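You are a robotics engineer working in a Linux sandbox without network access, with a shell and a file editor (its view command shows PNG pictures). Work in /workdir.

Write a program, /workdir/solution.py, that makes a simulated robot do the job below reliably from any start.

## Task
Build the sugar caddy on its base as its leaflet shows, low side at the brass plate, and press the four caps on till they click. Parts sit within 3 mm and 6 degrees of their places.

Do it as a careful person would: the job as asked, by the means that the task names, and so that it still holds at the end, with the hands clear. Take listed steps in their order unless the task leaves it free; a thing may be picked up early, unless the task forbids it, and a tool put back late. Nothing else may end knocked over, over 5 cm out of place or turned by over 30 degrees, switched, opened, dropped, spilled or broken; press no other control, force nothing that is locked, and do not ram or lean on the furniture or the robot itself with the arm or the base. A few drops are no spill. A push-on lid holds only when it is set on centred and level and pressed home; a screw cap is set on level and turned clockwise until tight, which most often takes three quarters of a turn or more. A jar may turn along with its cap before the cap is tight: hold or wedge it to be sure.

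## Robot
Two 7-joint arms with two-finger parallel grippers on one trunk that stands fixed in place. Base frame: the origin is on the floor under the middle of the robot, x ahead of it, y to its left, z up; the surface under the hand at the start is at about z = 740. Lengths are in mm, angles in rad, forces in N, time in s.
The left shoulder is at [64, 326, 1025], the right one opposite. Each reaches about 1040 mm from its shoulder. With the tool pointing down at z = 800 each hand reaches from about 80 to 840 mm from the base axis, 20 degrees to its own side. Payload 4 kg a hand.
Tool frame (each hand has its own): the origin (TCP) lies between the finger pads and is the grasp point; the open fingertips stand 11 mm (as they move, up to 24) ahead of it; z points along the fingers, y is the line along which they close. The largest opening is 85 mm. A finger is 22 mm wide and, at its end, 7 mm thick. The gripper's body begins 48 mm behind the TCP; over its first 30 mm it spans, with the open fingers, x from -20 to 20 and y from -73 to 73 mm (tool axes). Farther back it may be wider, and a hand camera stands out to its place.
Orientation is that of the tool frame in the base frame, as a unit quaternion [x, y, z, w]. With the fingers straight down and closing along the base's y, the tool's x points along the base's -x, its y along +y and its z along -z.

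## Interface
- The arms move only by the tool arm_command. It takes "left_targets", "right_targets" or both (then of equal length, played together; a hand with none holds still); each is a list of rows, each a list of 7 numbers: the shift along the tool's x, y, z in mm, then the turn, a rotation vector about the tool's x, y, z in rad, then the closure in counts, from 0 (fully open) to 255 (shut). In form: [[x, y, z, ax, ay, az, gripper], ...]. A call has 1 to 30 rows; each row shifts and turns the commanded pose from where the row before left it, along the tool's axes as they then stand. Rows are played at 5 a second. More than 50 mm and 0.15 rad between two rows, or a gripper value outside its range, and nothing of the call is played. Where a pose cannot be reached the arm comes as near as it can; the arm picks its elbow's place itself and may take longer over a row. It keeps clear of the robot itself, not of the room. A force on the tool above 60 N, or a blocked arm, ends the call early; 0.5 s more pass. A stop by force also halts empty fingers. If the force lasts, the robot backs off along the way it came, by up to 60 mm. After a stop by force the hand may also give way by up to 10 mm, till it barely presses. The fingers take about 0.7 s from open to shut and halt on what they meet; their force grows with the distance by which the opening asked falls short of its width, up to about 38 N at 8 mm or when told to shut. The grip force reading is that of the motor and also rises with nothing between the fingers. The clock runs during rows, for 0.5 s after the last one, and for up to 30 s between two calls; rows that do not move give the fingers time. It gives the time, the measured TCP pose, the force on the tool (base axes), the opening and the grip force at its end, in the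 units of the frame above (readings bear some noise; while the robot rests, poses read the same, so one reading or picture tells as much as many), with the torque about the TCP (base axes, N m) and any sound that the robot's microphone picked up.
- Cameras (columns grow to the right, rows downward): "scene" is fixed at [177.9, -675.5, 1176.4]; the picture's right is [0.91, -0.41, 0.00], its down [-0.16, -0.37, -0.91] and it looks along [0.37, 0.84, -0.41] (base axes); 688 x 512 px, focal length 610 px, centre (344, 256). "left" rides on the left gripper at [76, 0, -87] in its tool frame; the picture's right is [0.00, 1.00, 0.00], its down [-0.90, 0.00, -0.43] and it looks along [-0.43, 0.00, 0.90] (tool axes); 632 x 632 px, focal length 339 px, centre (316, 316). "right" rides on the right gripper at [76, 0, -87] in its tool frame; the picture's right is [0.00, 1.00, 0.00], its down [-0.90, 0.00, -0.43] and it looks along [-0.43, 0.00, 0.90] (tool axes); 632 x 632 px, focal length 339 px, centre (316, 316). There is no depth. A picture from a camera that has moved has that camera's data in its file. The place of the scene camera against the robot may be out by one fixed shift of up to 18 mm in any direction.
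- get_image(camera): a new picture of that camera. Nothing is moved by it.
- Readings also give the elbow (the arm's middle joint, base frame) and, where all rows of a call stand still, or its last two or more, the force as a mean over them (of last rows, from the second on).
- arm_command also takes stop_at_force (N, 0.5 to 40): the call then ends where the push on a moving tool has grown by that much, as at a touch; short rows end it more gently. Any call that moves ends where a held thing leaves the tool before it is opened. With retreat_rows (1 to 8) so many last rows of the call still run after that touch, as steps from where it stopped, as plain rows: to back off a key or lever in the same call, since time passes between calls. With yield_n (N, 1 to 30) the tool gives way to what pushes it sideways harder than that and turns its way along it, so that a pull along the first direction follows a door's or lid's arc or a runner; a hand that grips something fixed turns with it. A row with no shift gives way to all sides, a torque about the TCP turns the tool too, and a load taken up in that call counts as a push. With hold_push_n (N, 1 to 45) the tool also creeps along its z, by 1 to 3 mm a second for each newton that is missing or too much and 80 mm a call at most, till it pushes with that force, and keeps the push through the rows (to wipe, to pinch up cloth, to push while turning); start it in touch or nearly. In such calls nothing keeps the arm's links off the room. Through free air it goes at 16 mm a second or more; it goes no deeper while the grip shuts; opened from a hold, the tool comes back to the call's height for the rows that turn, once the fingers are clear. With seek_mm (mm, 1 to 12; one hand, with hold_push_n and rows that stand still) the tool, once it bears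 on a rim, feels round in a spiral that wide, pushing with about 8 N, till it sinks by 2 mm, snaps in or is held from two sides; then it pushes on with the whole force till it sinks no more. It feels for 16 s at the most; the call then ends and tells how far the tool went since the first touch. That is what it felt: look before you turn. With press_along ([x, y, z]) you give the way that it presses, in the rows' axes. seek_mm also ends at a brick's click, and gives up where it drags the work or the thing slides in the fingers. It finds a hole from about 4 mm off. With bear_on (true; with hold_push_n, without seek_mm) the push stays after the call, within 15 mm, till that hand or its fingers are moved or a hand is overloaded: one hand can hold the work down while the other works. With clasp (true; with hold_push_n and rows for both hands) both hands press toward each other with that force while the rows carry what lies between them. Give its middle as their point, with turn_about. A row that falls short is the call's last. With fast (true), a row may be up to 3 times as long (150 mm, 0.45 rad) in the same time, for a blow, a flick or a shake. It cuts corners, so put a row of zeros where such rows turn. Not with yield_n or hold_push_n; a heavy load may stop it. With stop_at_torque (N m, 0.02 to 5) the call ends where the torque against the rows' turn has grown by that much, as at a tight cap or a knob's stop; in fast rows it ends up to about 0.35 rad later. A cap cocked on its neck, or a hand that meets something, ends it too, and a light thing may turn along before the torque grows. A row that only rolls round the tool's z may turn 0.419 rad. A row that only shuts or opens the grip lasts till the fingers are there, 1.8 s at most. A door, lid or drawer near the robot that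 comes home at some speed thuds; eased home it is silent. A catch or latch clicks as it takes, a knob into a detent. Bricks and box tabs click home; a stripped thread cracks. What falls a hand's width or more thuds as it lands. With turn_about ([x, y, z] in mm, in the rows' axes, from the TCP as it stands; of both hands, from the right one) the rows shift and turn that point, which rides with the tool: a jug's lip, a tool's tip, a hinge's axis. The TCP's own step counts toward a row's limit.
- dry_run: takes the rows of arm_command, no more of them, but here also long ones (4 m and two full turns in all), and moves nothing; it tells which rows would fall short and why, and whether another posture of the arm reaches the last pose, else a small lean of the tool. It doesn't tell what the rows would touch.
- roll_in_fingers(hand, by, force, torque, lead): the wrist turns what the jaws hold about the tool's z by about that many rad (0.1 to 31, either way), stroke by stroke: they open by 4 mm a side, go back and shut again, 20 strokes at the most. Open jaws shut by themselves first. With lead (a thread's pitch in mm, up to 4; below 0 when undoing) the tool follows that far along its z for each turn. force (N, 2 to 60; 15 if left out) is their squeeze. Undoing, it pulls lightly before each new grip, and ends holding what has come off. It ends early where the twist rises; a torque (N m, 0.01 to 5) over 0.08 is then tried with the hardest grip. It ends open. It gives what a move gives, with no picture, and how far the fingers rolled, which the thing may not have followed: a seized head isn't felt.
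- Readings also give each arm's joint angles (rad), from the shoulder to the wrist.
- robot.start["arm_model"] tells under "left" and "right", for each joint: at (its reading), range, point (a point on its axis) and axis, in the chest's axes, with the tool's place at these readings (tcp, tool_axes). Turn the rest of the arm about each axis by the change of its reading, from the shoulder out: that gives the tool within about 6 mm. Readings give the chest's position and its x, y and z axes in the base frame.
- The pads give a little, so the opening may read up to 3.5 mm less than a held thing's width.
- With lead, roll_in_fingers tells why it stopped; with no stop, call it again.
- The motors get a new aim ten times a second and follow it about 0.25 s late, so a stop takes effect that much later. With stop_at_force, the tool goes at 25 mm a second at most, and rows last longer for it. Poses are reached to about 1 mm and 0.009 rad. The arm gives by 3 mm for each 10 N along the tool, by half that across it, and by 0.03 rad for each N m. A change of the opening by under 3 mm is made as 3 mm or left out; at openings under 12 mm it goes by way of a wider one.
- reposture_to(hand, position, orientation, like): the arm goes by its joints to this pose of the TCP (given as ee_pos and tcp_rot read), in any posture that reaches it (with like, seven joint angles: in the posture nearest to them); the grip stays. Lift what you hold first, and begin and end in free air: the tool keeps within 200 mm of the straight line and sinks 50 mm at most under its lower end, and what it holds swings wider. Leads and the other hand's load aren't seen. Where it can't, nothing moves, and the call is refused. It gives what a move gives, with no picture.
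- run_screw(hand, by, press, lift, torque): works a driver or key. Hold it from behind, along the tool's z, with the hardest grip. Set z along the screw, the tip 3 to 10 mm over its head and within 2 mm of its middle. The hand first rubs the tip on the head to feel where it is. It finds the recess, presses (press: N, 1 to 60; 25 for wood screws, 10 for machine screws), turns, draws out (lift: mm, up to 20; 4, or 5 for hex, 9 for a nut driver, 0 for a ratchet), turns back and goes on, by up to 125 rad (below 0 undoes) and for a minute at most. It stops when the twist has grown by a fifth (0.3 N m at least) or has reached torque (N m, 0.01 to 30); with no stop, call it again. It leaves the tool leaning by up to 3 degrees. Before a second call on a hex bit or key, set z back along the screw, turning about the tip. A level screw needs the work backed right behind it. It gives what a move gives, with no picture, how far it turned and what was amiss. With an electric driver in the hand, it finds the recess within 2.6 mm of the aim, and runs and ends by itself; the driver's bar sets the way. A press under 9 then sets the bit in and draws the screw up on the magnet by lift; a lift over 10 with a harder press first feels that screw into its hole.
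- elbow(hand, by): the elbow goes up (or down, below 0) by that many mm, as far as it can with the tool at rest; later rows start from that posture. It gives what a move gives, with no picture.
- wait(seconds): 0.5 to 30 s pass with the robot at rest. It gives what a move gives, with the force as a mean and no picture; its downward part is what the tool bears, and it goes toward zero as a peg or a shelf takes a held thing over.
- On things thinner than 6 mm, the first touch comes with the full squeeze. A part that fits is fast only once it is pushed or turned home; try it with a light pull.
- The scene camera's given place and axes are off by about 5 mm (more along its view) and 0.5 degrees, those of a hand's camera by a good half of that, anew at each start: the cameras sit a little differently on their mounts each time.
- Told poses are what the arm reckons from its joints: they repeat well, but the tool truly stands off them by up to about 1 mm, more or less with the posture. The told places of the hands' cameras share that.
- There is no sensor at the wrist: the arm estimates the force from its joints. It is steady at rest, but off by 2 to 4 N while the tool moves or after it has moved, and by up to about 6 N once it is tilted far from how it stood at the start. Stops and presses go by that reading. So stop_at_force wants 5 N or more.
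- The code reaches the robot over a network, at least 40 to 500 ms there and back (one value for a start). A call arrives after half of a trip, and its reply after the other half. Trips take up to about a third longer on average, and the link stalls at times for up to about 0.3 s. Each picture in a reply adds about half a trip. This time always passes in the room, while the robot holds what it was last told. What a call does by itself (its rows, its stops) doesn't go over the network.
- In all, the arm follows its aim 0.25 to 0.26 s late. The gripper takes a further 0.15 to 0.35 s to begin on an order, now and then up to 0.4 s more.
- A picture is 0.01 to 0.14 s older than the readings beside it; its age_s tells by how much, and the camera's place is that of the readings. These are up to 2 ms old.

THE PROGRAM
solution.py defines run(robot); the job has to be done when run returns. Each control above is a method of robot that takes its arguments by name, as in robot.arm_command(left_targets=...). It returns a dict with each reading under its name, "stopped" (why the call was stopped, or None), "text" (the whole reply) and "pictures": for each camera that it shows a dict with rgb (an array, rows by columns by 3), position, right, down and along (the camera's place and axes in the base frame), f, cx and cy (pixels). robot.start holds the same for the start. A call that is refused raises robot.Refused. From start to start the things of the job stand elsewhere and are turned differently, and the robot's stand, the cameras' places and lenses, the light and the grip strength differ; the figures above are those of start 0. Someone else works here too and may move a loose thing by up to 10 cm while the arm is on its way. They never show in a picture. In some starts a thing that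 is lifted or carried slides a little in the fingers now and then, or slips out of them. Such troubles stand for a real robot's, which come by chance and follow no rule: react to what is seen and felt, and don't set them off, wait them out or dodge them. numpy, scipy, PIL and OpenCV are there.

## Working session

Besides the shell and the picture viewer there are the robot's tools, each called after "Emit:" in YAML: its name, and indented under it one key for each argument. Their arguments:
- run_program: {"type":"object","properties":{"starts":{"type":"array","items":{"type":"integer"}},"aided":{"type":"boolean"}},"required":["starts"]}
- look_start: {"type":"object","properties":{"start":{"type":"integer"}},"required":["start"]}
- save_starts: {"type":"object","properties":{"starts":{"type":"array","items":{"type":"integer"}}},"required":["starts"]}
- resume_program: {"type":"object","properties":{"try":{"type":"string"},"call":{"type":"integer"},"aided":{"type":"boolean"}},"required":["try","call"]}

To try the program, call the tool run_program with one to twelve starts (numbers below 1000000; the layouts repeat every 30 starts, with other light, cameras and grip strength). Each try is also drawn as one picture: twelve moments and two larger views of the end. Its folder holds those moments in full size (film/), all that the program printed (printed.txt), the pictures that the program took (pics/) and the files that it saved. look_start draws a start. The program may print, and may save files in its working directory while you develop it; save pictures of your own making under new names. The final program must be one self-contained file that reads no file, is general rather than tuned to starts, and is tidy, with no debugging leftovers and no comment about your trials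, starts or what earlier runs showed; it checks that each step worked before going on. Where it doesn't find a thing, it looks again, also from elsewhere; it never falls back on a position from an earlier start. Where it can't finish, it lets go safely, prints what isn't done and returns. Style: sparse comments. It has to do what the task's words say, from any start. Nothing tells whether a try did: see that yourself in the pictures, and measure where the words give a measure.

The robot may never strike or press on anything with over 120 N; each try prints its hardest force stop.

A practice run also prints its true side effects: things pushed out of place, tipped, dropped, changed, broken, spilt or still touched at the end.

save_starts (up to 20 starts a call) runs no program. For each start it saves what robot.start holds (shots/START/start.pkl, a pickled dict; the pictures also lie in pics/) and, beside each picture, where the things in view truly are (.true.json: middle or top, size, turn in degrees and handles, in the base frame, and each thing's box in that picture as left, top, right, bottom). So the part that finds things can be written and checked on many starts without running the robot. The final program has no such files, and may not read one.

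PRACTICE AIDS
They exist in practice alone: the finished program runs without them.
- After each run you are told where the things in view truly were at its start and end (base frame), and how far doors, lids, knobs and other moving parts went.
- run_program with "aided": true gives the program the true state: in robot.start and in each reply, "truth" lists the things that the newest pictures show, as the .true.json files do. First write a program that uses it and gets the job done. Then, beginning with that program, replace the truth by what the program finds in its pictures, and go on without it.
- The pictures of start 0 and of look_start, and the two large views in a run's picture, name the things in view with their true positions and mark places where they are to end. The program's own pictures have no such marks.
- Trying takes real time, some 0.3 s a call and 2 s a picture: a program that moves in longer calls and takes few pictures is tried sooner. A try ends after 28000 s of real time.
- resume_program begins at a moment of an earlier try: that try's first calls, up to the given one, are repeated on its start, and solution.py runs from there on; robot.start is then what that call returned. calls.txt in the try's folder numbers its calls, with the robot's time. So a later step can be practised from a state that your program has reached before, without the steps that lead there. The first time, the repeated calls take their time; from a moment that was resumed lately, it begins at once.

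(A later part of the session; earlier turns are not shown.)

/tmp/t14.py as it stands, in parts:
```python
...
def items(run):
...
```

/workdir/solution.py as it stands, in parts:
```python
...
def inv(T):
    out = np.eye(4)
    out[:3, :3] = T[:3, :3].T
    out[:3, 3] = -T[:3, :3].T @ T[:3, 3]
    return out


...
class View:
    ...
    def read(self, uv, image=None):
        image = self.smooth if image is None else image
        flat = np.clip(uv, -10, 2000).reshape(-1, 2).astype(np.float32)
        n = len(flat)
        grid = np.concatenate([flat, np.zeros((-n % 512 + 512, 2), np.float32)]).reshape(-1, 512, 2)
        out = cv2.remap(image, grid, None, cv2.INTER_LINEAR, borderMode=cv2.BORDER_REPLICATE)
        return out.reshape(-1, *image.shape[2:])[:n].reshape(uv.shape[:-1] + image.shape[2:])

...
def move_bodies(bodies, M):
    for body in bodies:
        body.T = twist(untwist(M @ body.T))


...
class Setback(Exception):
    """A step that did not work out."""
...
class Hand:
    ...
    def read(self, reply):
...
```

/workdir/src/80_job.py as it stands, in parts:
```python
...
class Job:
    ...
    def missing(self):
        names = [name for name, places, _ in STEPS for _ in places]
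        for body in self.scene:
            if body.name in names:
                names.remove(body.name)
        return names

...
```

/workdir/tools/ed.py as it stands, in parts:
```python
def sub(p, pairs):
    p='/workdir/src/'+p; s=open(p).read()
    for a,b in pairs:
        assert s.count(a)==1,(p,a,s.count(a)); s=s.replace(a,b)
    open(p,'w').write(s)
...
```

```bash
cd /workdir; sed -n 1,450p src/80_job.py
```

```text
# ---------------------------------------------------------------- the job

SURVEY = ((420, 480), (480, 240), (400, 0))
ROUGH = (3.5, 3.5, 1.2, 0.002, 0.002, 0.012)
CLOSE = (0.8, 0.8, 0.6, 0.001, 0.001, 0.002)


class Job:
    def __init__(self, robot):
        self.robot = robot
        self.hands = [Hand(robot, "left"), Hand(robot, "right")]
        self.base = Body("base", SHAPES["base"], np.eye(4))
        self.built, self.loose, self.racks, self.parked = [], [], [], []
        self.rack_x = 400.0
        self.plan, self.failed, self.setbacks, self.tall_caps = None, [], 0, 0
        self.missed, self.lost_at = [], np.array([400.0, 0.0])
        self.worker = self.hands[0]
        self.found = self.looked_over = False

    @property
    def caddy(self):
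        return [self.base] + self.built

    @property
    def scene(self):
        return self.caddy + self.racks + self.loose + [hand.load for hand in self.hands if hand.load]

    @property
    def posts(self):
        return [body for body in self.built if "post" in body.name]

    @property
    def nearest_hands(self):
        return sorted(self.hands, key=lambda hand: hand in self.parked)

    # ------------------------------------------------------------ moving

    def routes(self, hand, T):
        if hand.load:
            heights = relief([body for body in self.scene if body is not hand.load]) + SKIM
        for turn in hand.turns(T):
            if hand.load:
                yield from low_routes(hand, T, turn, heights, self.base, self.rack_x)
            yield from high_routes(hand, T, turn, self.rack_x)

    def drive(self, hand, T, onward=None):
        """Takes the hand to T, if there is a way there, and one from there to the onward pose."""
        for path in self.routes(hand, T):
            if hand.reaches(path + [T if onward is None else onward]):
                self.parked = [other for other in self.parked if other is not hand]
                self.check(hand, hand.play(path))
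                return norm(hand.T[:3, 3] - T[:3, 3]) < 8
        return False

    def travel(self, hand, T, onward=None):
        """Drives with the other hand out of the way, and starts afresh where the elbow has wandered."""
        for other in self.hands:
            if other is not hand or hand.wander > 1.3 and not hand.load:
                self.park(other)
        if self.drive(hand, T, onward):
            return True
        if hand in self.parked or hand.wander < (1.3 if hand.load else 0.7):
            return False
        self.park(hand)
        return self.drive(hand, T, onward)

    def check_load(self, hand):
        if hand.load and not hand.feels(hand.width):
            raise Setback(f"the {hand.load.name} slipped out of the fingers")

    def check(self, hand, reply):
        self.check_load(hand)
        if reply["stopped"]:
            raise Setback(f"the {hand.side} hand was {reply['stopped']}")

    def park(self, hand):
        if hand in self.parked:
            return
        T = tool_pose((330, 540 * hand.sign, 1060), PI + 0.6 * hand.sign)
        there = self.drive(hand, T)
        if not there:
            hand.line(at_height(hand.T, max(hand.T[2, 3], 1060)))
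        if not there or hand.wander > 0.5:
            note("reposture", hand.side, there, np.array(hand.joints[:3]), hand.joints[5])  # DEV
            self.check(hand, hand.reposture(T))
        if hand.wander > 0.5:
            note("reposture again", hand.side, np.array(hand.joints[:3]), hand.joints[5])  # DEV
            hand.raise_elbow()
            self.check(hand, hand.reposture(T))
        self.parked.append(hand)

    def look_from(self, hand, poses):
        """A picture from the first of the poses that the hand can reach, or None."""
        for T in poses:
            if room_behind(apply(T, hand_points(hand.opening)), self.rack_x) > -10 and self.travel(hand, T):
                return hand.look()
        return None

    # ------------------------------------------------------------ finding the kit

    def survey(self, attempt):
        """Pictures of the whole table; later attempts take them from other places."""
        views = []
        for hand in self.nearest_hands:
            if not hand.load:
                hand.grip(85)
            for x, y in SURVEY:
                p = (x + 50 * np.sin(2.1 * attempt), (y + 60 * np.sin(4.4 * attempt)) * hand.sign, 1150)
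                views.append(self.look_from(hand, [camera_over(p, -hand.sign * PI / 2, t) for t in (0, 0.2)]))
        return [view for view in views if view]

    def scan(self, p, height, spread):
        """Four pictures of the place p from the corners of a square, all taken with the same bearing."""
        for hand in sorted(self.hands, key=lambda hand: (bool(hand.load), -hand.sign * (p[1] - self.base.T[1, 3]))):
            if not hand.load:
                hand.grip(85)
            for heading, tilt in itertools.product((-hand.sign * PI / 2, PI, 0), (0, 0.25)):
                frame = shift(p[0], p[1], TABLE + height, heading)
                poses = [camera_over(apply(frame, (x - (0.12 - tilt) * height, y, 0)), heading, tilt)
                         for x, y in box(-spread, spread, -spread, spread)]
                room = min(room_behind(apply(T, hand_points(85)), self.rack_x) for T in poses)
                if max(map(hand.strain, poses)) < 1.5 and room > -10 and (first := self.look_from(hand, poses[:1])):
                    views = [first]
                    for T in poses[1:]:
                        self.check(hand, hand.line(T, step=30))
                        views.append(hand.look())
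                    return views
        return []

    def calibrate(self, hand, views):
        """Works out how the hand's camera sits on its mount, from pictures of the base taken all round."""
        x, y = self.base.T[:2, 3]
        views = [view for view in views if view.hand is hand]
        for heading, z in ((-hand.sign * PI / 2, 1010), (PI, 1060), (hand.sign * PI / 2, 1030)):
            p = np.array([x - 50 * np.cos(heading), y - 50 * np.sin(heading), z])
            views.append(self.look_from(hand, [camera_over(p - (back, 0, 0), heading, 0.15) for back in (0, 60, 120)]))
        sightings = []
        for view in filter(None, views):
            base = Body("base", SHAPES["base"], self.base.T)
            fit_edges([view], [base], [], base.T, (5, 5, 4, 0.008, 0.008, 0.015))
            fit = fit_edges([view], [base], [], base.T, (5, 5, 5, 0.02, 0.02, 0.02), search=False)
            note("sight", fit.count, fit.support)  # DEV
            if fit.count > 200 and fit.support > 0.6:
                spread = np.linalg.inv(fit.info / 2 + 1e-4 * np.eye(6)) + np.diag([0.4] * 3 + [0.001] * 3) ** 2
                sightings.append((view.told, inv(view.T) @ base.T, np.linalg.inv(np.linalg.cholesky(spread))))

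        def misfit(v):
            T = levelled(self.base.T, TABLE + BASE_THICK) @ shift(*v[6:])
            return np.concatenate([W @ untwist(inv(T) @ told @ twist(v[:6]) @ seen) for told, seen, W in sightings]
                                  + [v / (3, 3, 3, 0.006, 0.006, 0.006, 50, 50, 0.5, 1)])

        best = least_squares(misfit, np.zeros(10), loss="soft_l1", x_scale=[1, 1, 1] + [0.003] * 3 + [1, 1, 1, 0.003])
        note("lens", hand.side, len(sightings), best.x, best.cost)  # DEV
        if len(sightings) < 4 or best.cost > 6 * len(sightings):
            raise Setback(f"the {hand.side} camera's pictures of the base do not agree")
        hand.lens = twist(best.x[:6])
        self.base.T = levelled(self.base.T, TABLE + BASE_THICK) @ shift(*best.x[6:8], 0, best.x[9])

    def find_kit(self, attempt):
        views = self.survey(attempt)
        self.loose, self.racks = [], []
        if find_base(views, self.caddy, [], np.radians(np.arange(-180, 0, 3))) < 0.4:
            raise Setback("the base was not found")
        self.rack_x = max(self.rack_x, self.base.T[0, 3] - 20)
        for hand in self.nearest_hands:
            self.calibrate(hand, views)
        for view in views:
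            view.T = view.told @ view.hand.lens
        for names in RACKS:
            bodies, support = find_rack(views, names, self.scene)
            note("rack", support, bodies[0].T[:3, 3])  # DEV
            if support < 0.55:
                raise Setback("a rack was not found")
            self.racks.append(bodies[0])
            self.loose += bodies[1:]
        self.rack_x = max(rack.T[0, 3] for rack in self.racks)
        self.find_small_parts(views)
        if self.missing():
            raise Setback("not found: " + ", ".join(self.missing()))
        self.find_plate()

    def find_again(self, attempt):
        """Looks for everything that is loose, after something has moved."""
        views = self.survey(attempt)
        before, others = self.base.T, self.racks + [body for body in self.loose if width_of(body.name) == THICK]
        support = best_fit(nearest(views, before[:3, 3]), self.caddy, others, [before], ROUGH)
        note("base again", support)  # DEV
        if support < 0.6:
            support = find_base(views, self.caddy, others, yaw_of(before) + np.radians(np.arange(-75, 76, 3)))
            note("base moved", support, untwist(inv(before) @ self.base.T))  # DEV
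        if support < 0.5:
            move_bodies(self.caddy, before @ inv(self.base.T))
            raise Setback("the base was not found")
        for body in [body for body in self.loose if width_of(body.name) > THICK]:
            near, probe = nearest(views, body.T[:3, 3]), Body(body.name, body.shape, body.T)
            if near and fit_freely(near, probe, [b for b in self.scene if b is not body], 0.7).support < 0.65:
                note("gone", body.name, body.T[:3, 3])  # DEV
                self.loose.remove(body)
        self.find_small_parts(views)
        self.search()

    def missing(self):
        names = [name for name, places, _ in STEPS for _ in places]
        for body in self.scene:
            if body.name in names:
                names.remove(body.name)
        return names

    def add_loose(self, part):
        """Takes note of a loose part; a cap is taken for the tall post's one if that has gone astray."""
        part.for_tall_post = part.name == "cap" and sum(body.for_tall_post for body in self.scene) < self.tall_caps
        self.loose.append(part)

    def find_small_parts(self, views):
        """Finds the posts and caps that stand upright."""
        on_base = functools.partial(find_posts, base=self.base)
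        for find, kind in ((find_posts, "post"), (on_base, "post"), (find_caps, "cap")):
            wanted = sum(kind in name for name in self.missing())
            enough = 0.72 if self.found and kind == "post" else 0.6
            for support, body in find(views, self.scene, wanted) if wanted else ():
                note("found", body.name, support, body.T[:3, 3], np.degrees(yaw_of(body.T)))  # DEV
                free = gaps(apply(body.T, [(0, 0, 10)]), self.scene, 10)[0] > 8
                if body.name in self.missing() and support > enough and free:
                    self.add_loose(body)

    def search(self):
        """Goes over the table for fallen parts, till none is missing that the present step needs."""
        tiles = itertools.product((max(self.rack_x - 230, 330), self.rack_x - 40), range(-480, 641, 160))
        tiles, mistaken = [self.lost_at] + sorted(tiles, key=lambda p: norm((p - self.lost_at) * (1.5, 1))), []
        while due := [name for name, _, _ in self.open_steps()[:1] if name in self.missing()]:
            if not tiles:
                raise Setback(f"a {due[0]} was not found")
            views = self.scan(tiles.pop(0), 300, 28)
            cloud = edge_cloud(views, self.scene, self.rack_x)
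            note("tile", len(views), len(cloud))  # DEV
            for name in sorted(self.missing(), key=lambda name: -np.prod(SHAPES[name].high)) if views else ():
                for _ in range(2):
                    poses = guess_fallen(views, cloud[gaps(cloud, self.loose + mistaken, 7) > 6], name, self.scene)
                    if not poses or self.examine(name, poses):
                        break
                    mistaken.append(Body(name, SHAPES[name], poses[0]))

    def examine(self, name, poses):
        """Looks closely at what may be a fallen part; if it is one, takes note of how it lies."""
        p = middle_of(Body(name, SHAPES[name], poses[0]))[:3, 3]
        views = self.scan(p, 270, 65) or self.scan(p, 300, 28)
        support, body = settle_fallen(views, name, poses, self.scene) if views else (0, None)
        note("fallen", name, support, body and middle_of(body)[:3, 3], body and np.degrees(np.arccos(body.T[2, 2])))  # DEV
        if support < 0.72 or gaps(middle_of(body)[None, :3, 3], self.scene, 3)[0] < 2:
            return False
        body.T = shift(z=max(0, TABLE - lowest(body))) @ body.T
        corners = apply(body.T, body.shape.corners)
        floor = min((TABLE, RACK_FLOOR, TABLE + BASE_THICK), key=lambda z: abs(z - body.T[2, 3]))
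        for place in (T @ twin for kind, places, _ in self.open_steps()[:1] if kind == name
                      for T in places for twin in twins(name)):
            if norm(apply(self.base.T @ place, body.shape.corners) - corners).max() < 3.5:
                body.T, body.place = self.base.T @ place, place
                self.built.append(body)
                return True
        body.fallen = norm(apply(levelled(body.T, floor), body.shape.corners) - corners).max() > 4
        if not body.fallen:
            body.T = levelled(body.T, floor)
        self.add_loose(body)
        return True

    def find_plate(self):
        """Looks at the long face nearer the robot, and turns the base's frame so that the plate is at its -y."""
        if self.base.T[0, 1] < 0:
            self.base.T = self.base.T @ shift(yaw=PI)
        for hand, along in itertools.product(self.nearest_hands, (0, 70, -70)):
            view = self.look_from(hand, [camera_over(apply(self.base.T, (along, -out, 265)), way * PI / 2, 0.15)
                                         for out in (215, 185) for way in (-hand.sign, hand.sign)])
            if view:
                self.see_caddy(view, ROUGH)
                contrast = plate_contrast(view, self.base.T, self.loose)
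                note("plate", contrast)  # DEV
                if contrast is not None and not 0.03 < contrast < 0.08:
                    self.base.T = self.base.T @ shift(yaw=PI * (contrast < 0.05))
                    return
        raise Setback("the brass plate was not seen")

    # ------------------------------------------------------------ close looks

    def see_caddy(self, view, sigma):
        if sigma is ROUGH:
            move_bodies(self.caddy, levelled(self.base.T, TABLE + BASE_THICK) @ inv(self.base.T))
        before = self.base.T
        fit = fit_edges([view], self.caddy, self.scene, before, sigma)
        note("caddy", fit.support, fit.count, fit.move)  # DEV
        if fit.support < 0.6:
            move_bodies(self.caddy, before @ inv(self.base.T))
            raise Setback("the base is not where it was")

    def overview(self, hand):
        """Locates the caddy, and each post in its socket, from above."""
        heading, tilt, (x, y) = heading_of(hand.T), tilt_of(hand.T), self.base.T[:2, 3]
        lead = 40 - 230 * np.tan(0.44 - tilt) if tilt > 0.1 else -20
        T = camera_over((x + lead * np.cos(heading), y + lead * np.sin(heading), TABLE + 325), heading, tilt)
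        view = self.look_from(hand, [shift(*(share * (hand.T - T)[:2, 3])) @ T for share in (0, 0.3, 0.6, 1)])
        if view is None:
            raise Setback("the caddy cannot be looked at")
        self.see_caddy(view, ROUGH)
        for post in self.posts:
            before = post.T
            fit = fit_edges([view], [post], self.scene, before, (0.4, 0.4, 0.01, 1e-4, 1e-4, 0.01), search=False)
            if fit.count < 60 or fit.support < 0.55:
                post.T = before
        return view

    def see_load(self, hand, view, sideways, upward, tipping=0.004):
        """Measures how the part sits in the fingers; it may have slid down since it was gripped."""
        part, grasp, tried = hand.load, inv(hand.first_hold), []
        for slide in (0, 15) if upward > 2 and part.name != "cap" else (0,):
            part.T = view.tool @ hand.first_hold @ shift(z=-slide)
            pivot = part.T @ shift(*grasp[:3, 3], heading_of(grasp))
            fit = fit_edges([view], [part], self.scene, pivot, (sideways, 0.3, upward, 0.002, tipping, 0.002))
            note("load", slide, fit.support, fit.count, fit.move)  # DEV
            tried.append((fit.support - slide / 300, part.T))
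        part.T = max(tried, key=lambda t: t[0])[1]
        hand.hold = inv(view.tool) @ part.T

    def take_board(self, hand, board, hold, view, slack, tipping):
        """Measures a new hold on a board: first across it, then along it."""
        hand.take(board, hold, THICK)
        self.see_load(hand, view, 0.1, 0.6 * slack, tipping)
        fit_lengthwise(view, board, self.scene, 2 * slack, slack)
        hand.take(board, inv(view.tool) @ board.T, THICK)

    # ------------------------------------------------------------ handling

    def pick(self, plan):
        hand, part = plan.hand, plan.part
        others = [body for body in self.scene if body is not part]
        if hand_gap(part.T @ plan.grasp, hand_points(open_width(part.name)), others) < 0.3:
            part.fallen = True
            raise Rethink(f"there is no room round the {part.name}")
        hand.grip(open_width(part.name))
        depth = top_of(part.name) - apply(plan.grasp, (0, 0, 24))[2]
        if not self.travel(hand, shift(z=depth + 55) @ part.T @ plan.grasp, part.T @ plan.grasp):
            raise Setback(f"the {part.name} is out of reach")
        for rise in (depth + 20, depth + 12):
            view, before = hand.look(), part.T
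            if "post" in part.name:
                support = fit_post([view], part, self.scene)
            elif part.name == "cap":
                support = best_fit([view], [part], self.scene, [before], (5, 5, 0.6, 0.002, 0.002, 0.001))
            else:
                support = best_fit([view], [part], self.scene, [before], (0.2, 2, 0.6, 0.002, 0.002, 0.008))
                part.T = levelled(part.T, before[2, 3])
                fit_lengthwise(view, part, self.scene, 3)
            note("see", support, untwist(inv(before) @ part.T))  # DEV
            if support < 0.62:
                self.loose.remove(part)
                self.lost_at = before[:2, 3]
                raise Setback(f"the {part.name} is not where it was")
            part.T = levelled(part.T, before[2, 3])
            if part.name == "cap" and right_way_up([view], part, self.scene) < -0.3:
                part.T, part.fallen = part.T @ turned_over("cap"), True
                raise Rethink("a cap lies upside down")
            if abs(wrap(yaw_of(part.T) - yaw_of(before))) > 0.5:
                raise Rethink(f"the {part.name} faces another way")
            self.check(hand, hand.line(shift(z=rise) @ part.T @ plan.grasp, step=12 if rise > depth + 15 else 4))
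        T = part.T @ plan.grasp
        self.check(hand, hand.line(T, step=5, stop_at_force=9))
        hand.grip(0)
        note("gripped", part.name, hand.opening, hand.force, untwist(inv(T) @ hand.T))  # DEV
        self.loose.remove(part)
        if not hand.feels(width_of(part.name)):
            raise Setback(f"the {part.name} is not between the fingers")
        view = hand.look()
        if width_of(part.name) == THICK:
            off = untwist(inv(hand.T) @ T) * (1, 0, 1, 0, 1, 0)
            self.take_board(hand, part, twist(off) @ inv(plan.grasp), view, 0.5, 0.0005)
        else:
            hand.take(part, inv(plan.grasp) @ shift(z=T[2, 3] - hand.T[2, 3]), width_of(part.name))
            self.see_load(hand, view, 1.0, 0.3)
            hand.first_hold = hand.hold
        self.check(hand, hand.line(shift(z=SKIM) @ hand.T, step=8))

    def aim(self, plan):
        """The part's place on the base; boards and caps go where their posts really stand."""
        T = self.base.T @ plan.place
        if "board" in plan.part.name:
            grooves = np.vstack([apply(inv(T) @ post.T, [(11.5, 0, 60), (0, 11.5, 60)]) for post in self.posts])
            a, b = sorted(grooves[np.argsort(abs(grooves[:, 1]))[:2]], key=lambda p: p[0])
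            return T @ shift(*(a + b)[:2] / 2, 0, np.arctan2(*(b - a)[1::-1]))
        if plan.part.name == "cap":
            post = min(self.posts, key=lambda body: norm(body.T[:2, 3] - T[:2, 3]))
            return shift(*(apply(post.T, (0, 0, top_of(post.name))) - T[:3, 3])) @ T
        return T

    def align(self, plan, height, sideways):
        """Brings the part straight above its place, as the hand's camera sees the two."""
        hand, part = plan.hand, plan.part
        self.check(hand, hand.line(shift(z=height) @ self.aim(plan) @ inv(hand.hold), step=6))
        play = 0.5 if part.name == "cap" else 0.35 if "divider" in part.name else 0.25
        slack = np.array([play, play, 2.5, 0.007, 0.007, play / part.shape.high[0]])
        for turn in range(7):
            view = hand.look()
            self.see_caddy(view, CLOSE)
            self.see_load(hand, view, sideways, 4)
            goal = shift(z=height) @ self.aim(plan)
            move = np.r_[goal[:3, 3] - part.T[:3, 3], untwist(goal @ inv(part.T))[3:]]
            note("align", move)  # DEV
            move *= abs(move) > slack * (1 + 0.2 * turn)
            if not move.any():
                break
            hand.trim(part.T[:3, 3], move * (0.8, 0.8, 1, 1, 1, 0.9))

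    def insert(self, plan, entry):
        hand, part = plan.hand, plan.part
        T, thin = self.aim(plan) @ inv(hand.hold), width_of(part.name) == THICK
        if not self.travel(hand, shift(z=entry + (25 if thin else SKIM)) @ T, T):
            raise Setback(f"the place of the {part.name} is out of reach")
        for sideways in (0.15 if thin else 0.5, 1.0, 2.0):
            view = hand.look()
            self.see_caddy(view, ROUGH)
            self.see_load(hand, view, sideways, 4)
            self.align(plan, entry + (8 if thin else 4), sideways)
            seat = self.aim(plan)[2, 3]
            hand.line(shift(z=seat - 1.5 - part.T[2, 3]) @ hand.T, step=2.5, stop_at_force=7)
            left = part.T[2, 3] - seat
            note("down", left, hand.force)  # DEV
            self.check_load(hand)
            if left < min(entry / 2, 9):
                return
            hand.line(shift(z=entry + 15 - left) @ hand.T, step=4)
            if thin:
                self.see_load(hand, hand.look(), 2, 8, 0.1)
                if part.T[2, 2] < np.cos(0.025):
                    raise Setback(f"the {part.name} caught on an edge and tipped in the fingers")
        raise Setback(f"the {part.name} does not go in")

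    def release(self, hand):
        part, hand.load = hand.load, None
        hand.grip(open_width(part.name))
        hand.line(shift(z=45) @ hand.T, step=10)

    def set_down(self, hand, T):
        """Stands the held part on the table or in its rack; False if that is out of reach."""
        part = hand.load
        if not self.travel(hand, shift(z=SKIM) @ T @ inv(hand.hold), shift(z=8) @ T @ inv(hand.hold)):
            return False
        if width_of(part.name) == THICK:
            view, rack = hand.look(), min(self.racks, key=lambda body: norm(body.T[:3, 3] - T[:3, 3]))
            probe = Body("rack", rack.shape, rack.T)
            fit_edges([view], [probe], [b for b in self.scene if b is not rack], T, (1, 1, 0.5, 0.001, 0.001, 0.005))
            self.see_load(hand, view, 2, 4, 0.03)
            T = levelled(probe.T @ inv(rack.T) @ T, RACK_FLOOR)
```

```bash
cd /workdir; sed -n 450,900p src/80_job.py; cat src/90_main.py; cat tools/build.sh
```

```text
            T = levelled(probe.T @ inv(rack.T) @ T, RACK_FLOOR)
            hand.line(shift(z=20) @ T @ inv(hand.hold), step=5)
        goal = T @ inv(hand.hold)
        goal = shift(z=max(-4, TABLE + 1.5 - apply(goal, hand_points(hand.opening))[:, 2].min())) @ goal
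        hand.line(goal, step=2.5, stop_at_force=16 if width_of(part.name) == THICK else 7)
        self.check_load(hand)
        note("set down", part.T[:3, 3] - T[:3, 3], hand.force)  # DEV
        if hand.T[2, 3] > goal[2, 3] + (10 if width_of(part.name) == THICK else 18):
            raise Setback(f"the {part.name} cannot be put down")
        self.release(hand)
        part.T, part.fallen = T, False
        self.loose.append(part)
        return True

    def come_over(self, top):
        """Brings shut fingers over a point, the working hand's if it can; returns the pose that bears on it."""
        hand = self.worker
        T = min((tips_on(top, heading_of(hand.T), tilt) for tilt in (0, tilt_of(hand.T))),
                key=lambda T: max(hand.strain(T), 0.5))
        if norm((hand.T - T)[:2, 3]) < 30:
            hand.grip(0)
            return T
        upper = hand_points(0)[hand_points(0)[:, 2] < -30][::3]
        poses = [tips_on(top, heading_of(hand.T) + k * PI / 4, tilt) for k in range(8) for tilt in (0, 0.25, -0.25)]
        costs = [pose_cost(T, upper, self.scene, self.rack_x) + 3 * abs(tilt_of(T)) for T in poses]
        ways = [(cost + other.strain(T) + abs(T - other.T)[:3, :3].max() / 4 + (other is not hand), other, T)
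                for cost, T in zip(costs, poses) for other in self.hands]
        for _, hand, T in sorted(ways, key=lambda way: way[0])[:8]:
            hand.grip(0)
            if self.travel(hand, shift(z=50) @ T, T):
                self.worker = hand
                return T
        raise Setback("a part cannot be reached to press on it")

    def press(self, part, force):
        """Presses on top of a fitted part, up to the force or a click; returns how much too high it was found."""
        top = apply(part.T, (0, 0, top_of(part.name)))
        if "post" in part.name:
            capped = any(norm(body.T[:3, 3] - top) < 5 for body in self.built)
            top = apply(part.T, (0, 0, top_of(part.name) + top_of("cap") if capped else part.shape.high[2]))
        T, hand = self.come_over(top), self.worker
        self.check(hand, hand.line(shift(z=12) @ T, step=8))
        hand.heard = ""
        hand.line(shift(z=-4) @ T, step=2.5, stop_at_force=6)
        while not hand.hears("snap", "click") and hand.force[2] < force and abs(hand.T[2, 3] - T[2, 3]) < 8:
            if hand.line(shift(z=-3.5) @ hand.T)["stopped"]:
                break
        note("pressed", hand.heard, hand.force, hand.T[:3, 3] - T[:3, 3])  # DEV
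        high = hand.T[2, 3] - T[2, 3]
        hand.line(shift(z=50 + 0.7 * hand.force[2]) @ hand.T, step=10)
        hand.grip(open_width("cap"))
        return high

    def hold_down(self, hand, T):
        """Leaves shut fingers bearing on something at T; tells whether they do."""
        hand.line(shift(z=-9) @ T, step=2.5, stop_at_force=6)
        if -6 < hand.T[2, 3] - T[2, 3] < 3:
            hand.play([hand.T] * 12, hold_push_n=42, press_along=(-hand.T[2, :3]).tolist(), bear_on=True)
        note("held", hand.force, hand.T[:3, 3] - T[:3, 3])  # DEV
        return hand.force[2] > 35 and hand.T[2, 3] > T[2, 3] - 7

    def tug(self, hand, T, cap):
        """Grips the cap at T and pulls till it pops off or slides out of the fingers."""
        hand.line(T, step=5, stop_at_force=9)
        hand.grip(0)
        hold = inv(hand.T) @ cap.T
        for _ in range(14):
            reply = hand.line(shift(z=4) @ hand.T)
            note("pulling", hand.T[:3, 3], hand.force, hand.opening)  # DEV
            if hand.hears("pop"):
                hand.take(cap, hold, width_of("cap"))
                return True
            if reply["stopped"] or hand.T[2, 3] > T[2, 3] + 12:
                break
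        hand.grip(open_width("cap"))
        return False

    def pull_off(self, cap):
        """Takes a cap off its short post; the other hand keeps the post down by way of the front board."""
        others = [body for body in self.scene if body is not cap]
        ways = pulling_plans(self.hands, cap, self.base.T, others, self.rack_x)
        for _, puller, A, holder, B in sorted(ways, key=lambda way: way[0] + self.misses(way[-1]) / 2)[:12]:
            back = shift(yaw=heading_of(B)) @ (-1, 0, 0, 0)
            near, far = (shift(*(back[:3] * out + (0, 0, up))) @ B for out, up in ((25, 25), (150, 120)))
            puller.grip(open_width("cap"))
            holder.grip(0)
            if self.travel(puller, shift(z=60) @ A) and self.drive(holder, far):
                break
        else:
            raise Setback("the cap cannot be pulled off")
        note("pull", puller.side, heading_of(A), heading_of(B), tilt_of(B), B[:3, 3])  # DEV
        before = cap.T
        fit_edges([puller.look()], [cap], self.scene, before, (1.5, 1.5, 0.5, 0.001, 0.001, 0.001))
        note("see", (cap.T - before)[:3, 3])  # DEV
        A = shift(*(cap.T - before)[:3, 3]) @ A
        self.check(puller, puller.line(A, step=5, stop_at_force=9))
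        self.check(holder, holder.line(near, step=25, stop_at_force=12))
        self.check(holder, holder.line(shift(z=8) @ B, step=6, stop_at_force=12))
        puller.heard = ""
        self.missed.append(B)
        if self.hold_down(holder, B) and any(self.tug(puller, shift(z=-z) @ A, cap) for z in (0, PULL_DEEPER)):
            self.built.remove(cap)
            self.missed.pop()
        holder.line(shift(z=0.7 * holder.force[2] + 5) @ holder.T, step=10)
        holder.line(shift(z=max(0, holder.force[2]) + 3) @ holder.T, step=10)
        holder.play(between(holder.T, near, step=12) + between(near, far, step=25))
        self.check(puller, puller.line(shift(z=45) @ puller.T, step=10))
        if not puller.load:
            raise Setback("the cap did not come off")

    # ------------------------------------------------------------ the steps

    def plans(self, parts, places, base):
        """The ways to bring a part to a place, with those that have failed before put last."""
        ways = plans(self.hands, parts, places, base, self.scene, self.rack_x)
        for plan, other in itertools.product(ways, self.failed):
            plan.cost += 4 * plan.resembles(other)
        return sorted(ways, key=lambda plan: plan.cost)

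    def open_steps(self):
        """The leaflet's steps that still have free places."""
        taken = [(body.name, body.place[:3, 3]) for body in self.built]
        steps = [(name, [T for T in places if not any(name == kind and norm(T[:3, 3] - p) < 1 for kind, p in taken)],
                  entry) for name, places, entry in STEPS]
        return [step for step in steps if step[1]]

    def choose(self, name, places):
        """The easiest way to the hardest place, so that it gets the first choice of parts."""
        parts = [body for body in self.loose if body.name == name and not body.fallen]
        if name == "cap":
            parts, places = caps_next(parts, places)
        else:
            usual = RACK_FLOOR if width_of(name) == THICK else TABLE
            parts = [part for part in parts if abs(part.T[2, 3] - usual) > 5] or parts
        if not parts:
            raise Setback(f"no {name} is at hand")
        ways = self.plans(parts, places, self.base.T)
        return max((next(plan for plan in ways if norm(plan.place[:3, 3] - place[:3, 3]) < 1) for place in places),
                   key=lambda plan: plan.cost)

    def relay(self, plan):
        """Moves a post or cap to a free spot if it is easier to fit from there; tells whether it did."""
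        part, others = plan.part, [body for body in self.scene if body is not plan.part]
        legs = []
        for spot in free_spots(others, self.rack_x):
            for T in (shift(*spot, TABLE, k * PI / 4) for k in range(1 if part.name == "cap" else 8)):
                onward = plans(self.hands, [Body(part.name, part.shape, T)], [plan.place], self.base.T, others,
                               self.rack_x)[0]
                first = self.plans([part], [T], np.eye(4))[0]
                legs.append((first.cost + onward.cost, first))
        cost, first = min(legs, key=lambda leg: leg[0], default=(np.inf, None))
        note("relay", plan.cost, cost)  # DEV
        if cost + 3 > plan.cost:
            return False
        self.plan = first
        self.pick(first)
        self.plan = None
        if not self.set_down(first.hand, first.place):
            raise Rethink(f"the spot for the {part.name} is out of reach")
        return True

    def build(self, name, places, entry):
        """Fits one part."""
        if not any(hand.load for hand in self.hands):
            self.plan = self.choose(name, places)
            if self.plan.cost > 6 and width_of(name) > THICK and self.relay(self.plan):
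                self.plan = self.choose(name, places)
            note("=====", name, self.plan.hand.side, self.plan.cost, self.plan.part.T[:3, 3], self.plan.place[:3, 3], tilt_of(self.plan.grasp))  # DEV
            self.pick(self.plan)
        plan, hand, part = self.plan, self.plan.hand, self.plan.part
        hand.heard = ""
        if width_of(name) == THICK:
            if not self.travel(hand, at_height(self.aim(plan), CLEAR_Z + 10) @ inv(hand.hold)):
                raise Setback(f"the place of the {name} is out of reach")
            self.see_load(hand, self.overview(hand), 0.3, 4)
        self.insert(plan, entry)
        part.T, part.place = self.aim(plan), plan.place
        part.checked, part.clicked = False, hand.hears("snap", "click")
        self.built.append(part)
        self.plan, self.worker = None, hand
        self.release(hand)

    def misfit(self, views, part, rise=0.0):
        """How the part, raised by so much, agrees with the pictures."""
        probe = Body(part.name, part.shape, shift(z=rise) @ part.T)
        fit = fit_edges(views, [probe], [body for body in self.scene if body is not part], probe.T,
                        (0.8, 0.8, 2, 0.01, 0.01, 0.01))
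        note("placed", part.name, rise, fit.support, fit.count, fit.move)  # DEV
        return fit

    def look_round(self, p):
        """Pictures of the caddy from round about the point p, their poses put right by the caddy itself."""
        views = self.scan(p, 330, 55) or self.scan(p, 330, 28) or [self.overview(self.worker)]
        self.see_caddy(views[0], ROUGH)
        for view in views[1:]:
            before = self.base.T
            self.see_caddy(view, CLOSE)
            view.T = before @ inv(self.base.T) @ view.T
            move_bodies(self.caddy, before @ inv(self.base.T))
        return views

    def finish_cap(self, cap):
        """Clicks the cap home. One that will not stay down on a short post is taken off, for a tall post."""
        if cap.clicked:
            views = self.look_round(cap.T[:3, 3])
        else:
            high = self.press(cap, 52)
            cap.clicked = self.worker.hears("snap", "click")
            if high < -6:
                self.built.remove(cap)
                raise Setback("a cap is missing from its post")
            views = [self.worker.look()]
        rise, seated = top_of("tall post") - top_of("short post"), self.misfit(views, cap).support
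        if cap.place[1, 3] < 0 and self.misfit(views, cap, rise).support > max(0.6, seated):
            cap.clicked = cap.for_tall_post = True
            self.tall_caps = sum(body.for_tall_post for body in self.scene)
            seat, cap.T = cap.T, shift(z=rise) @ cap.T
            try:
                self.pull_off(cap)
            finally:
                cap.T = seat
        elif cap.clicked and seated > 0.6:
            cap.checked = True
        elif self.setbacks > 1:
            self.inspect([cap], views)
        else:
            raise Setback("a cap is not seen on its post" if cap.clicked else "a cap did not click")

    def inspect(self, parts, views):
        """Checks that the parts sit in their places, by eye and, in doubt, by pressing on them."""
        for part in parts:
            fit = self.misfit(views, part)
            if fit.count < 30 or fit.support < 0.6 or fit.move[2] > 2:
                high = self.press(part, 14)
                note("felt", high)  # DEV
                if abs(high) > 3.5:
                    self.built.remove(part)
                    raise Setback(f"the {part.name} does not sit in its place")
            part.checked = True

    # ------------------------------------------------------------ fallen parts

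    def ways_on(self, part, hand, grasp, width):
        """Ways to get a gripped part upright: cost, pose, and the plan of the hand that takes it over, if any."""
        scene, taker, ways = [body for body in self.scene if body is not part], self.hands[hand is self.hands[0]], []
        if width_of(part.name) > THICK:
            plans = [Plan(3 + cost, taker, part, G, None) for G, cost in grasps(part.name) if abs(tilt_of(G)) < 0.1]
            spots = free_spots(scene, self.rack_x)
            ways = [(cost, T, None) for cost, T in stands(hand, grasp, width, spots, scene, self.rack_x)]
        else:
            plans = self.plans([part], self.open_steps()[0][1], self.base.T) if part.fallen else []
            plans = [plan for plan in plans if plan.hand is taker][:12]
            ways = [(cost, T, None) for cost, T in free_slots(hand, grasp, width, scene, self.rack_x)]
        heights = relief(scene) + SKIM
        for plan in plans if part.fallen else ():
            ways += [(plan.cost + cost, M, plan)
                     for cost, M in meetings(hand, grasp, width, plan, heights, self.rack_x)]
        return sorted(ways, key=lambda way: way[0] + self.misses(way[1] @ grasp))

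    def misses(self, T):
        """What it costs that the hand has been to about this pose in vain."""
        return 3 * sum(abs(untwist(inv(T) @ other) / np.repeat((15, 0.4), 3)).max() < 1 for other in self.missed)

    def catch(self, part):
        """Grips a fallen part in the way from which it is easiest to go on, and lifts it."""
        self.loose.remove(part)
        self.lost_at, ranked = middle_of(part)[:2, 3], []
        for cost, hand, grasp, width in catches(self.hands, part, self.scene, self.rack_x)[:120]:
            if len(ranked) > 2 and cost + 1 > sorted(way[0] for way in ranked)[1]:
                break
            ranked += [(cost + way[0] + self.misses(part.T @ grasp), hand, grasp, width)
                       for way in self.ways_on(part, hand, grasp, width)[:1]]
        for cost, hand, grasp, width in sorted(ranked, key=lambda way: way[0])[:10]:
            hand.grip(catch_width(width))
            if self.travel(hand, part.T @ grasp @ shift(z=-45), part.T @ grasp @ shift(z=-4)):
                break
        else:
            raise Setback(f"the fallen {part.name} cannot be gripped")
        note("===== catch", part.name, hand.side, cost, width, grasp[:3, 3], np.degrees(np.arccos(-(part.T @ grasp)[2, 2])))  # DEV
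        self.missed.append(part.T @ grasp)
        pivot = shift(*middle_of(part)[:3, 3])
        fit = fit_edges([hand.look()], [part], self.scene, pivot, (1.5, 1.5, 0.3, 0.002, 0.002, 0.02))
        note("see", fit.support, fit.count, fit.move)  # DEV
        if fit.support < 0.5:
            raise Setback(f"the fallen {part.name} is not where it was")
        T = part.T @ grasp
        hand.line(T @ shift(z=-35), step=4)
        hand.line(T, step=4, stop_at_force=9)
        if norm((hand.T - T)[:3, 3]) > 4:
            raise Setback(f"the fingers do not get round the fallen {part.name}")
        hand.grip(0)
        note("gripped", part.name, hand.opening, hand.force, untwist(inv(T) @ hand.T))  # DEV
        if not hand.feels(width):
            raise Setback(f"the fallen {part.name} is not between the fingers")
        x, _, z = (inv(hand.T) @ T)[:3, 3]
        hand.take(part, shift(x, 0, z) @ inv(grasp), width)
        self.check(hand, hand.line(shift(z=SKIM) @ hand.T, step=6, stop_at_force=20))

    def hand_over(self, giver, T, plan):
        """Holds the part out at T, for the other hand to take it from above; False if the hands cannot meet."""
        part, taker = giver.load, plan.hand
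        taker.grip(open_width(part.name))
        above = T @ shift(z=70) @ plan.grasp
        beside = shift(0, 110 * taker.sign, 30) @ above
        if not (self.travel(giver, T @ inv(giver.hold)) and self.drive(taker, beside, above)):
            return False
        views = []
        for rise in (70, 42):
            self.check(taker, taker.line(part.T @ shift(z=rise) @ plan.grasp, step=10, stop_at_force=12))
            views.append(taker.look())
            fit = fit_edges(views, [part], self.scene, giver.T, (2.5, 1, 3, 0.02, 0.04, 0.02))
            giver.hold = inv(giver.T) @ part.T
            note("offered", fit.support, fit.count, fit.move)  # DEV
        if fit.support < 0.45:
            raise Setback(f"the {part.name} is not seen in the other hand")
        taker.line(part.T @ shift(z=34) @ plan.grasp, step=4)
        self.check(taker, taker.line(part.T @ plan.grasp, step=4, stop_at_force=10))
        taker.grip(0)
        note("taken", taker.opening, taker.force, untwist(inv(part.T @ plan.grasp) @ taker.T))  # DEV
        if not taker.feels(width_of(part.name)):
            taker.grip(open_width(part.name))
            taker.line(above, step=10)
            raise Setback(f"the {part.name} was not handed over")
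        giver.load, part.fallen = None, False
        taker.take(part, inv(plan.grasp), width_of(part.name))
        giver.grip(catch_width(giver.width))
        giver.line(giver.T @ shift(z=-90), step=12)
        self.check(taker, taker.play([taker.T]))
        view = taker.look()
        if width_of(part.name) == THICK:
            self.take_board(taker, part, taker.hold, view, 1.5, 0.02)
        else:
            self.see_load(taker, view, 1.5, 1.5, 0.02)
            taker.first_hold = taker.hold
        self.plan = None if plan.place is None else plan
        return True

    def put_aside(self, hand):
        """Stands the held part somewhere free or, if it was picked up askew, lets the other hand take it."""
        for _, T, plan in self.ways_on(hand.load, hand, inv(hand.hold), hand.width)[:8]:
            note("aside", _, T[:3, 3], plan is not None)  # DEV
            self.missed.append(T @ inv(hand.hold))
            if self.hand_over(hand, T, plan) if plan else self.set_down(hand, T):
                return
        raise Rethink(f"the {hand.load.name} cannot be put down")

    def in_the_way(self, part):
        """Whether a fallen part is needed now, or is a small one that lies on the base."""
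        on_base = over(self.base, middle_of(part)[:3, 3], 15)
        return part.name == self.open_steps()[0][0] or on_base and width_of(part.name) > THICK

    # ------------------------------------------------------------ keeping at it

    def advance(self):
        """Does the next thing that is to be done; False if there is none."""
        unchecked = [part for part in self.built if not part.checked]
        caps = [part for part in unchecked if part.name == "cap"]
        holding = [hand for hand in self.hands if hand.load]
        fallen = [part for part in self.loose if part.fallen and self.in_the_way(part)]
        if holding and not self.plan:
            self.put_aside(holding[0])
        elif fallen and not holding:
            self.catch(fallen[0])
        elif caps:
            self.finish_cap(caps[0])
        elif unchecked:
            self.inspect(unchecked, [self.overview(self.worker)])
        elif self.open_steps():
            self.build(*self.open_steps()[0])
        elif not self.looked_over:
            self.inspect(list(self.built), self.look_round(self.base.T[:3, 3]))
            self.looked_over = True
        else:
            return False
        return True

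    def back_off(self):
        """After a setback: gives up the plan, lifts the hands clear and sees how a held part sits now."""
        self.failed += [self.plan] * bool(self.plan)
        self.plan = None
        for hand in sorted(self.hands, key=lambda hand: bool(hand.load)):
            if hand.load and hand.feels(hand.width):
                self.check(hand, hand.line(shift(z=SKIM) @ hand.T, step=8, stop_at_force=25))
                if not hand.load.fallen:
                    self.see_load(hand, hand.look(), 2, 8, 0.1)
            elif hand not in self.parked:
                if hand.load:
                    hand.load, self.lost_at = None, hand.T[:2, 3]
                hand.grip(min(max(hand.opening, hand.width) + 10, 85))
                if hand.T[2, 2] > -0.85:
                    hand.line(hand.T @ shift(z=-45), step=10)
                hand.line(at_height(hand.T, max(hand.T[2, 3], CLEAR_Z + 100)), step=10)
                if self.setbacks > 1:
                    self.park(hand)

    def work(self):
        """Goes on till all is done. After a setback it frees the hands and takes a fresh look at the table."""
        shaken, stale, best = False, False, -1
        while self.setbacks < 8:
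            try:
                if shaken:
                    self.back_off()
                shaken = False
                if not self.found:
                    self.find_kit(self.setbacks)
                    self.found, stale = True, False
                elif stale and (self.setbacks % 3 == 0 or not any(hand.load for hand in self.hands)):
                    self.find_again(self.setbacks)
                    stale = False
                if not self.advance():
                    return True
                done = sum(part.checked for part in self.built)
                if done > best:
                    self.setbacks, best = 0, done
            except (Setback, self.robot.Refused, ValueError, IndexError) as setback:
                print("Setback:", setback)
                note("SETBACK", setback, "" if isinstance(setback, Setback) else traceback.format_exc()[-700:])  # DEV
                self.setbacks += 1
                if isinstance(setback, Rethink):
                    self.plan = None
                else:
                    shaken = stale = True
        return False

    def lay_down(self, hand):
        """Lowers the held part on a free spot, whichever way up it is held, and lets go."""
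        for spot in free_spots([body for body in self.scene if body is not hand.load], self.rack_x):
            move = shift(*(spot - middle_of(hand.load)[:2, 3]), TABLE + 40 - lowest(hand.load))
            if self.travel(hand, move @ hand.T):
                break
        hand.line(shift(z=TABLE - lowest(hand.load)) @ hand.T, step=4, stop_at_force=7)
        self.release(hand)

    def leave(self):
        """Ends with both hands empty and clear of the table."""
        for hand in sorted(self.hands, key=lambda hand: not hand.load):
            with contextlib.suppress(Setback, self.robot.Refused):
                if hand.load and hand.feels(hand.width):
                    self.lay_down(hand)
            hand.load = None
            with contextlib.suppress(Setback, self.robot.Refused):
                self.park(hand)


def run(robot):
    job = Job(robot)
    done = job.work()
    job.leave()
    left = [f"{len(places)} x {name}" for name, places, _ in job.open_steps()]
    left += ["a cap's click" for part in job.built if part.name == "cap" and not part.clicked]
    if left or not done:
        print("Not done:", ", ".join(left or ["the last checks"]))
#!/bin/bash
cd /workdir
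if [ "$1" = final ]; then cat src/[0-9]*.py | grep -v '# DEV$' > solution.py; else cat src/[0-9]*.py > solution.py; [ -f src/dev_extra.py ] && cat src/dev_extra.py >> solution.py; fi
python3 -m py_compile solution.py && wc -l solution.py
```

```bash
cd /workdir; cp -r src /tmp/src_v11; cat > /tmp/e.py <<'EOF'
exec(open('tools/ed.py').read())
sub('80_job.py',[
("""        for find, kind in ((find_posts, "post"), (on_base, "post"), (find_caps, "cap")):
            wanted = sum(kind in name for name in self.missing())
            enough = 0.72 if self.found and kind == "post" else 0.6
""","""        for find, kind in ((find_posts, "post"), (on_base, "post"), (find_caps, "cap")):
            wanted = sum(kind in name for name in self.missing())
            enough = (0.6 if kind == "post" else 0.48) + 0.12 * self.found
"""),
("0.7).support < 0.65:","0.7).support < 0.55:"),
("""        if fit.support < 0.6:
            move_bodies(self.caddy, before @ inv(self.base.T))
            raise Setback("the base is not where it was")""","""        if fit.support < 0.55:
            move_bodies(self.caddy, before @ inv(self.base.T))
            raise Setback("the base is not where it was")"""),
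])
EOF
python3 /tmp/e.py; diff -r /tmp/src_v11 src; tools/build.sh final; awk 'length>120' solution.py | wc -l; grep -n 'note(\|DEV\|traceback\|open(\|truth' solution.py; sed -n 1,70p solution.py
cat > /tmp/lint.py <<'EOF'
import ast,sys
src=open('/workdir/solution.py').read(); t=ast.parse(src)
# unused locals
for f in ast.walk(t):
    if isinstance(f,(ast.FunctionDef,)):
        st={};ld=set()
        for n in ast.walk(f):
            if isinstance(n,ast.Name):
                if isinstance(n.ctx,ast.Store): st.setdefault(n.id,n.lineno)
                else: ld.add(n.id)
        for a in f.args.args:
            if a.arg not in ld and a.arg!='self': print('unused arg',f.name,a.arg)
        for k,v in st.items():
            if k not in ld and k!='_': print('unused local',f.name,k,v)
names=[n.id for n in ast.walk(t) if isinstance(n,ast.Name) and isinstance(n.ctx,ast.Load)]+[n.attr for n in ast.walk(t) if isinstance(n,ast.Attribute)]
for n in t.body:
    ds=[]
    if isinstance(n,(ast.FunctionDef,ast.ClassDef)): ds=[n.name]
    if isinstance(n,ast.ClassDef): ds+=[m.name for m in n.body if isinstance(m,ast.FunctionDef) and not m.name.startswith('__')]
    if isinstance(n,ast.Assign): ds=[x.id for tt in n.targets for x in ast.walk(tt) if isinstance(x,ast.Name)]
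    if isinstance(n,(ast.Import,ast.ImportFrom)): ds=[a.asname or a.name for a in n.names]
    for d in ds:
        if d not in names: print('unused',d)
EOF
python3 /tmp/lint.py
```

```text
diff -r /tmp/src_v11/80_job.py src/80_job.py
197c197
<             if near and fit_freely(near, probe, [b for b in self.scene if b is not body], 0.7).support < 0.65:
---
>             if near and fit_freely(near, probe, [b for b in self.scene if b is not body], 0.7).support < 0.55:
220c220
<             enough = 0.72 if self.found and kind == "post" else 0.6
---
>             enough = (0.6 if kind == "post" else 0.48) + 0.12 * self.found
291c291
<         if fit.support < 0.6:
---
>         if fit.support < 0.55:
2285 solution.py
0
"""Builds the sugar caddy. Lengths in mm, angles in rad, poses as 4x4 matrices in the base frame."""
import contextlib
import functools
import itertools

import cv2
import numpy as np
from scipy import ndimage
from scipy.optimize import least_squares
from scipy.spatial import cKDTree
from scipy.spatial.transform import Rotation

PI = np.pi


# ---------------------------------------------------------------- poses

def pose(p=(0, 0, 0), rot=(0, 0, 0)):
    T = np.eye(4)
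    T[:3, :3] = Rotation.from_rotvec(np.array(rot, float)).as_matrix()
    T[:3, 3] = p
    return T


def shift(x=0.0, y=0.0, z=0.0, yaw=0.0):
    return pose((x, y, z), (0, 0, yaw))


def twist(v):
    return pose(v[:3], v[3:])


def untwist(T):
    return np.r_[T[:3, 3], Rotation.from_matrix(T[:3, :3]).as_rotvec()]


def inv(T):
    out = np.eye(4)
    out[:3, :3] = T[:3, :3].T
    out[:3, 3] = -T[:3, :3].T @ T[:3, 3]
    return out


def apply(T, X):
    return np.asarray(X, float) @ T[:3, :3].T + T[:3, 3]


def yaw_of(T):
    return np.arctan2(T[1, 0], T[0, 0])


def levelled(T, z):
    return shift(T[0, 3], T[1, 3], z, yaw_of(T))


def wrap(a):
    return (a + PI) % (2 * PI) - PI


def norm(v):
    return np.linalg.norm(v, axis=-1)


def cross2(a, b):
    return a[..., 0] * b[..., 1] - a[..., 1] * b[..., 0]


# ---------------------------------------------------------------- shapes

class Shape:
unused arg outline eye
unused run
```

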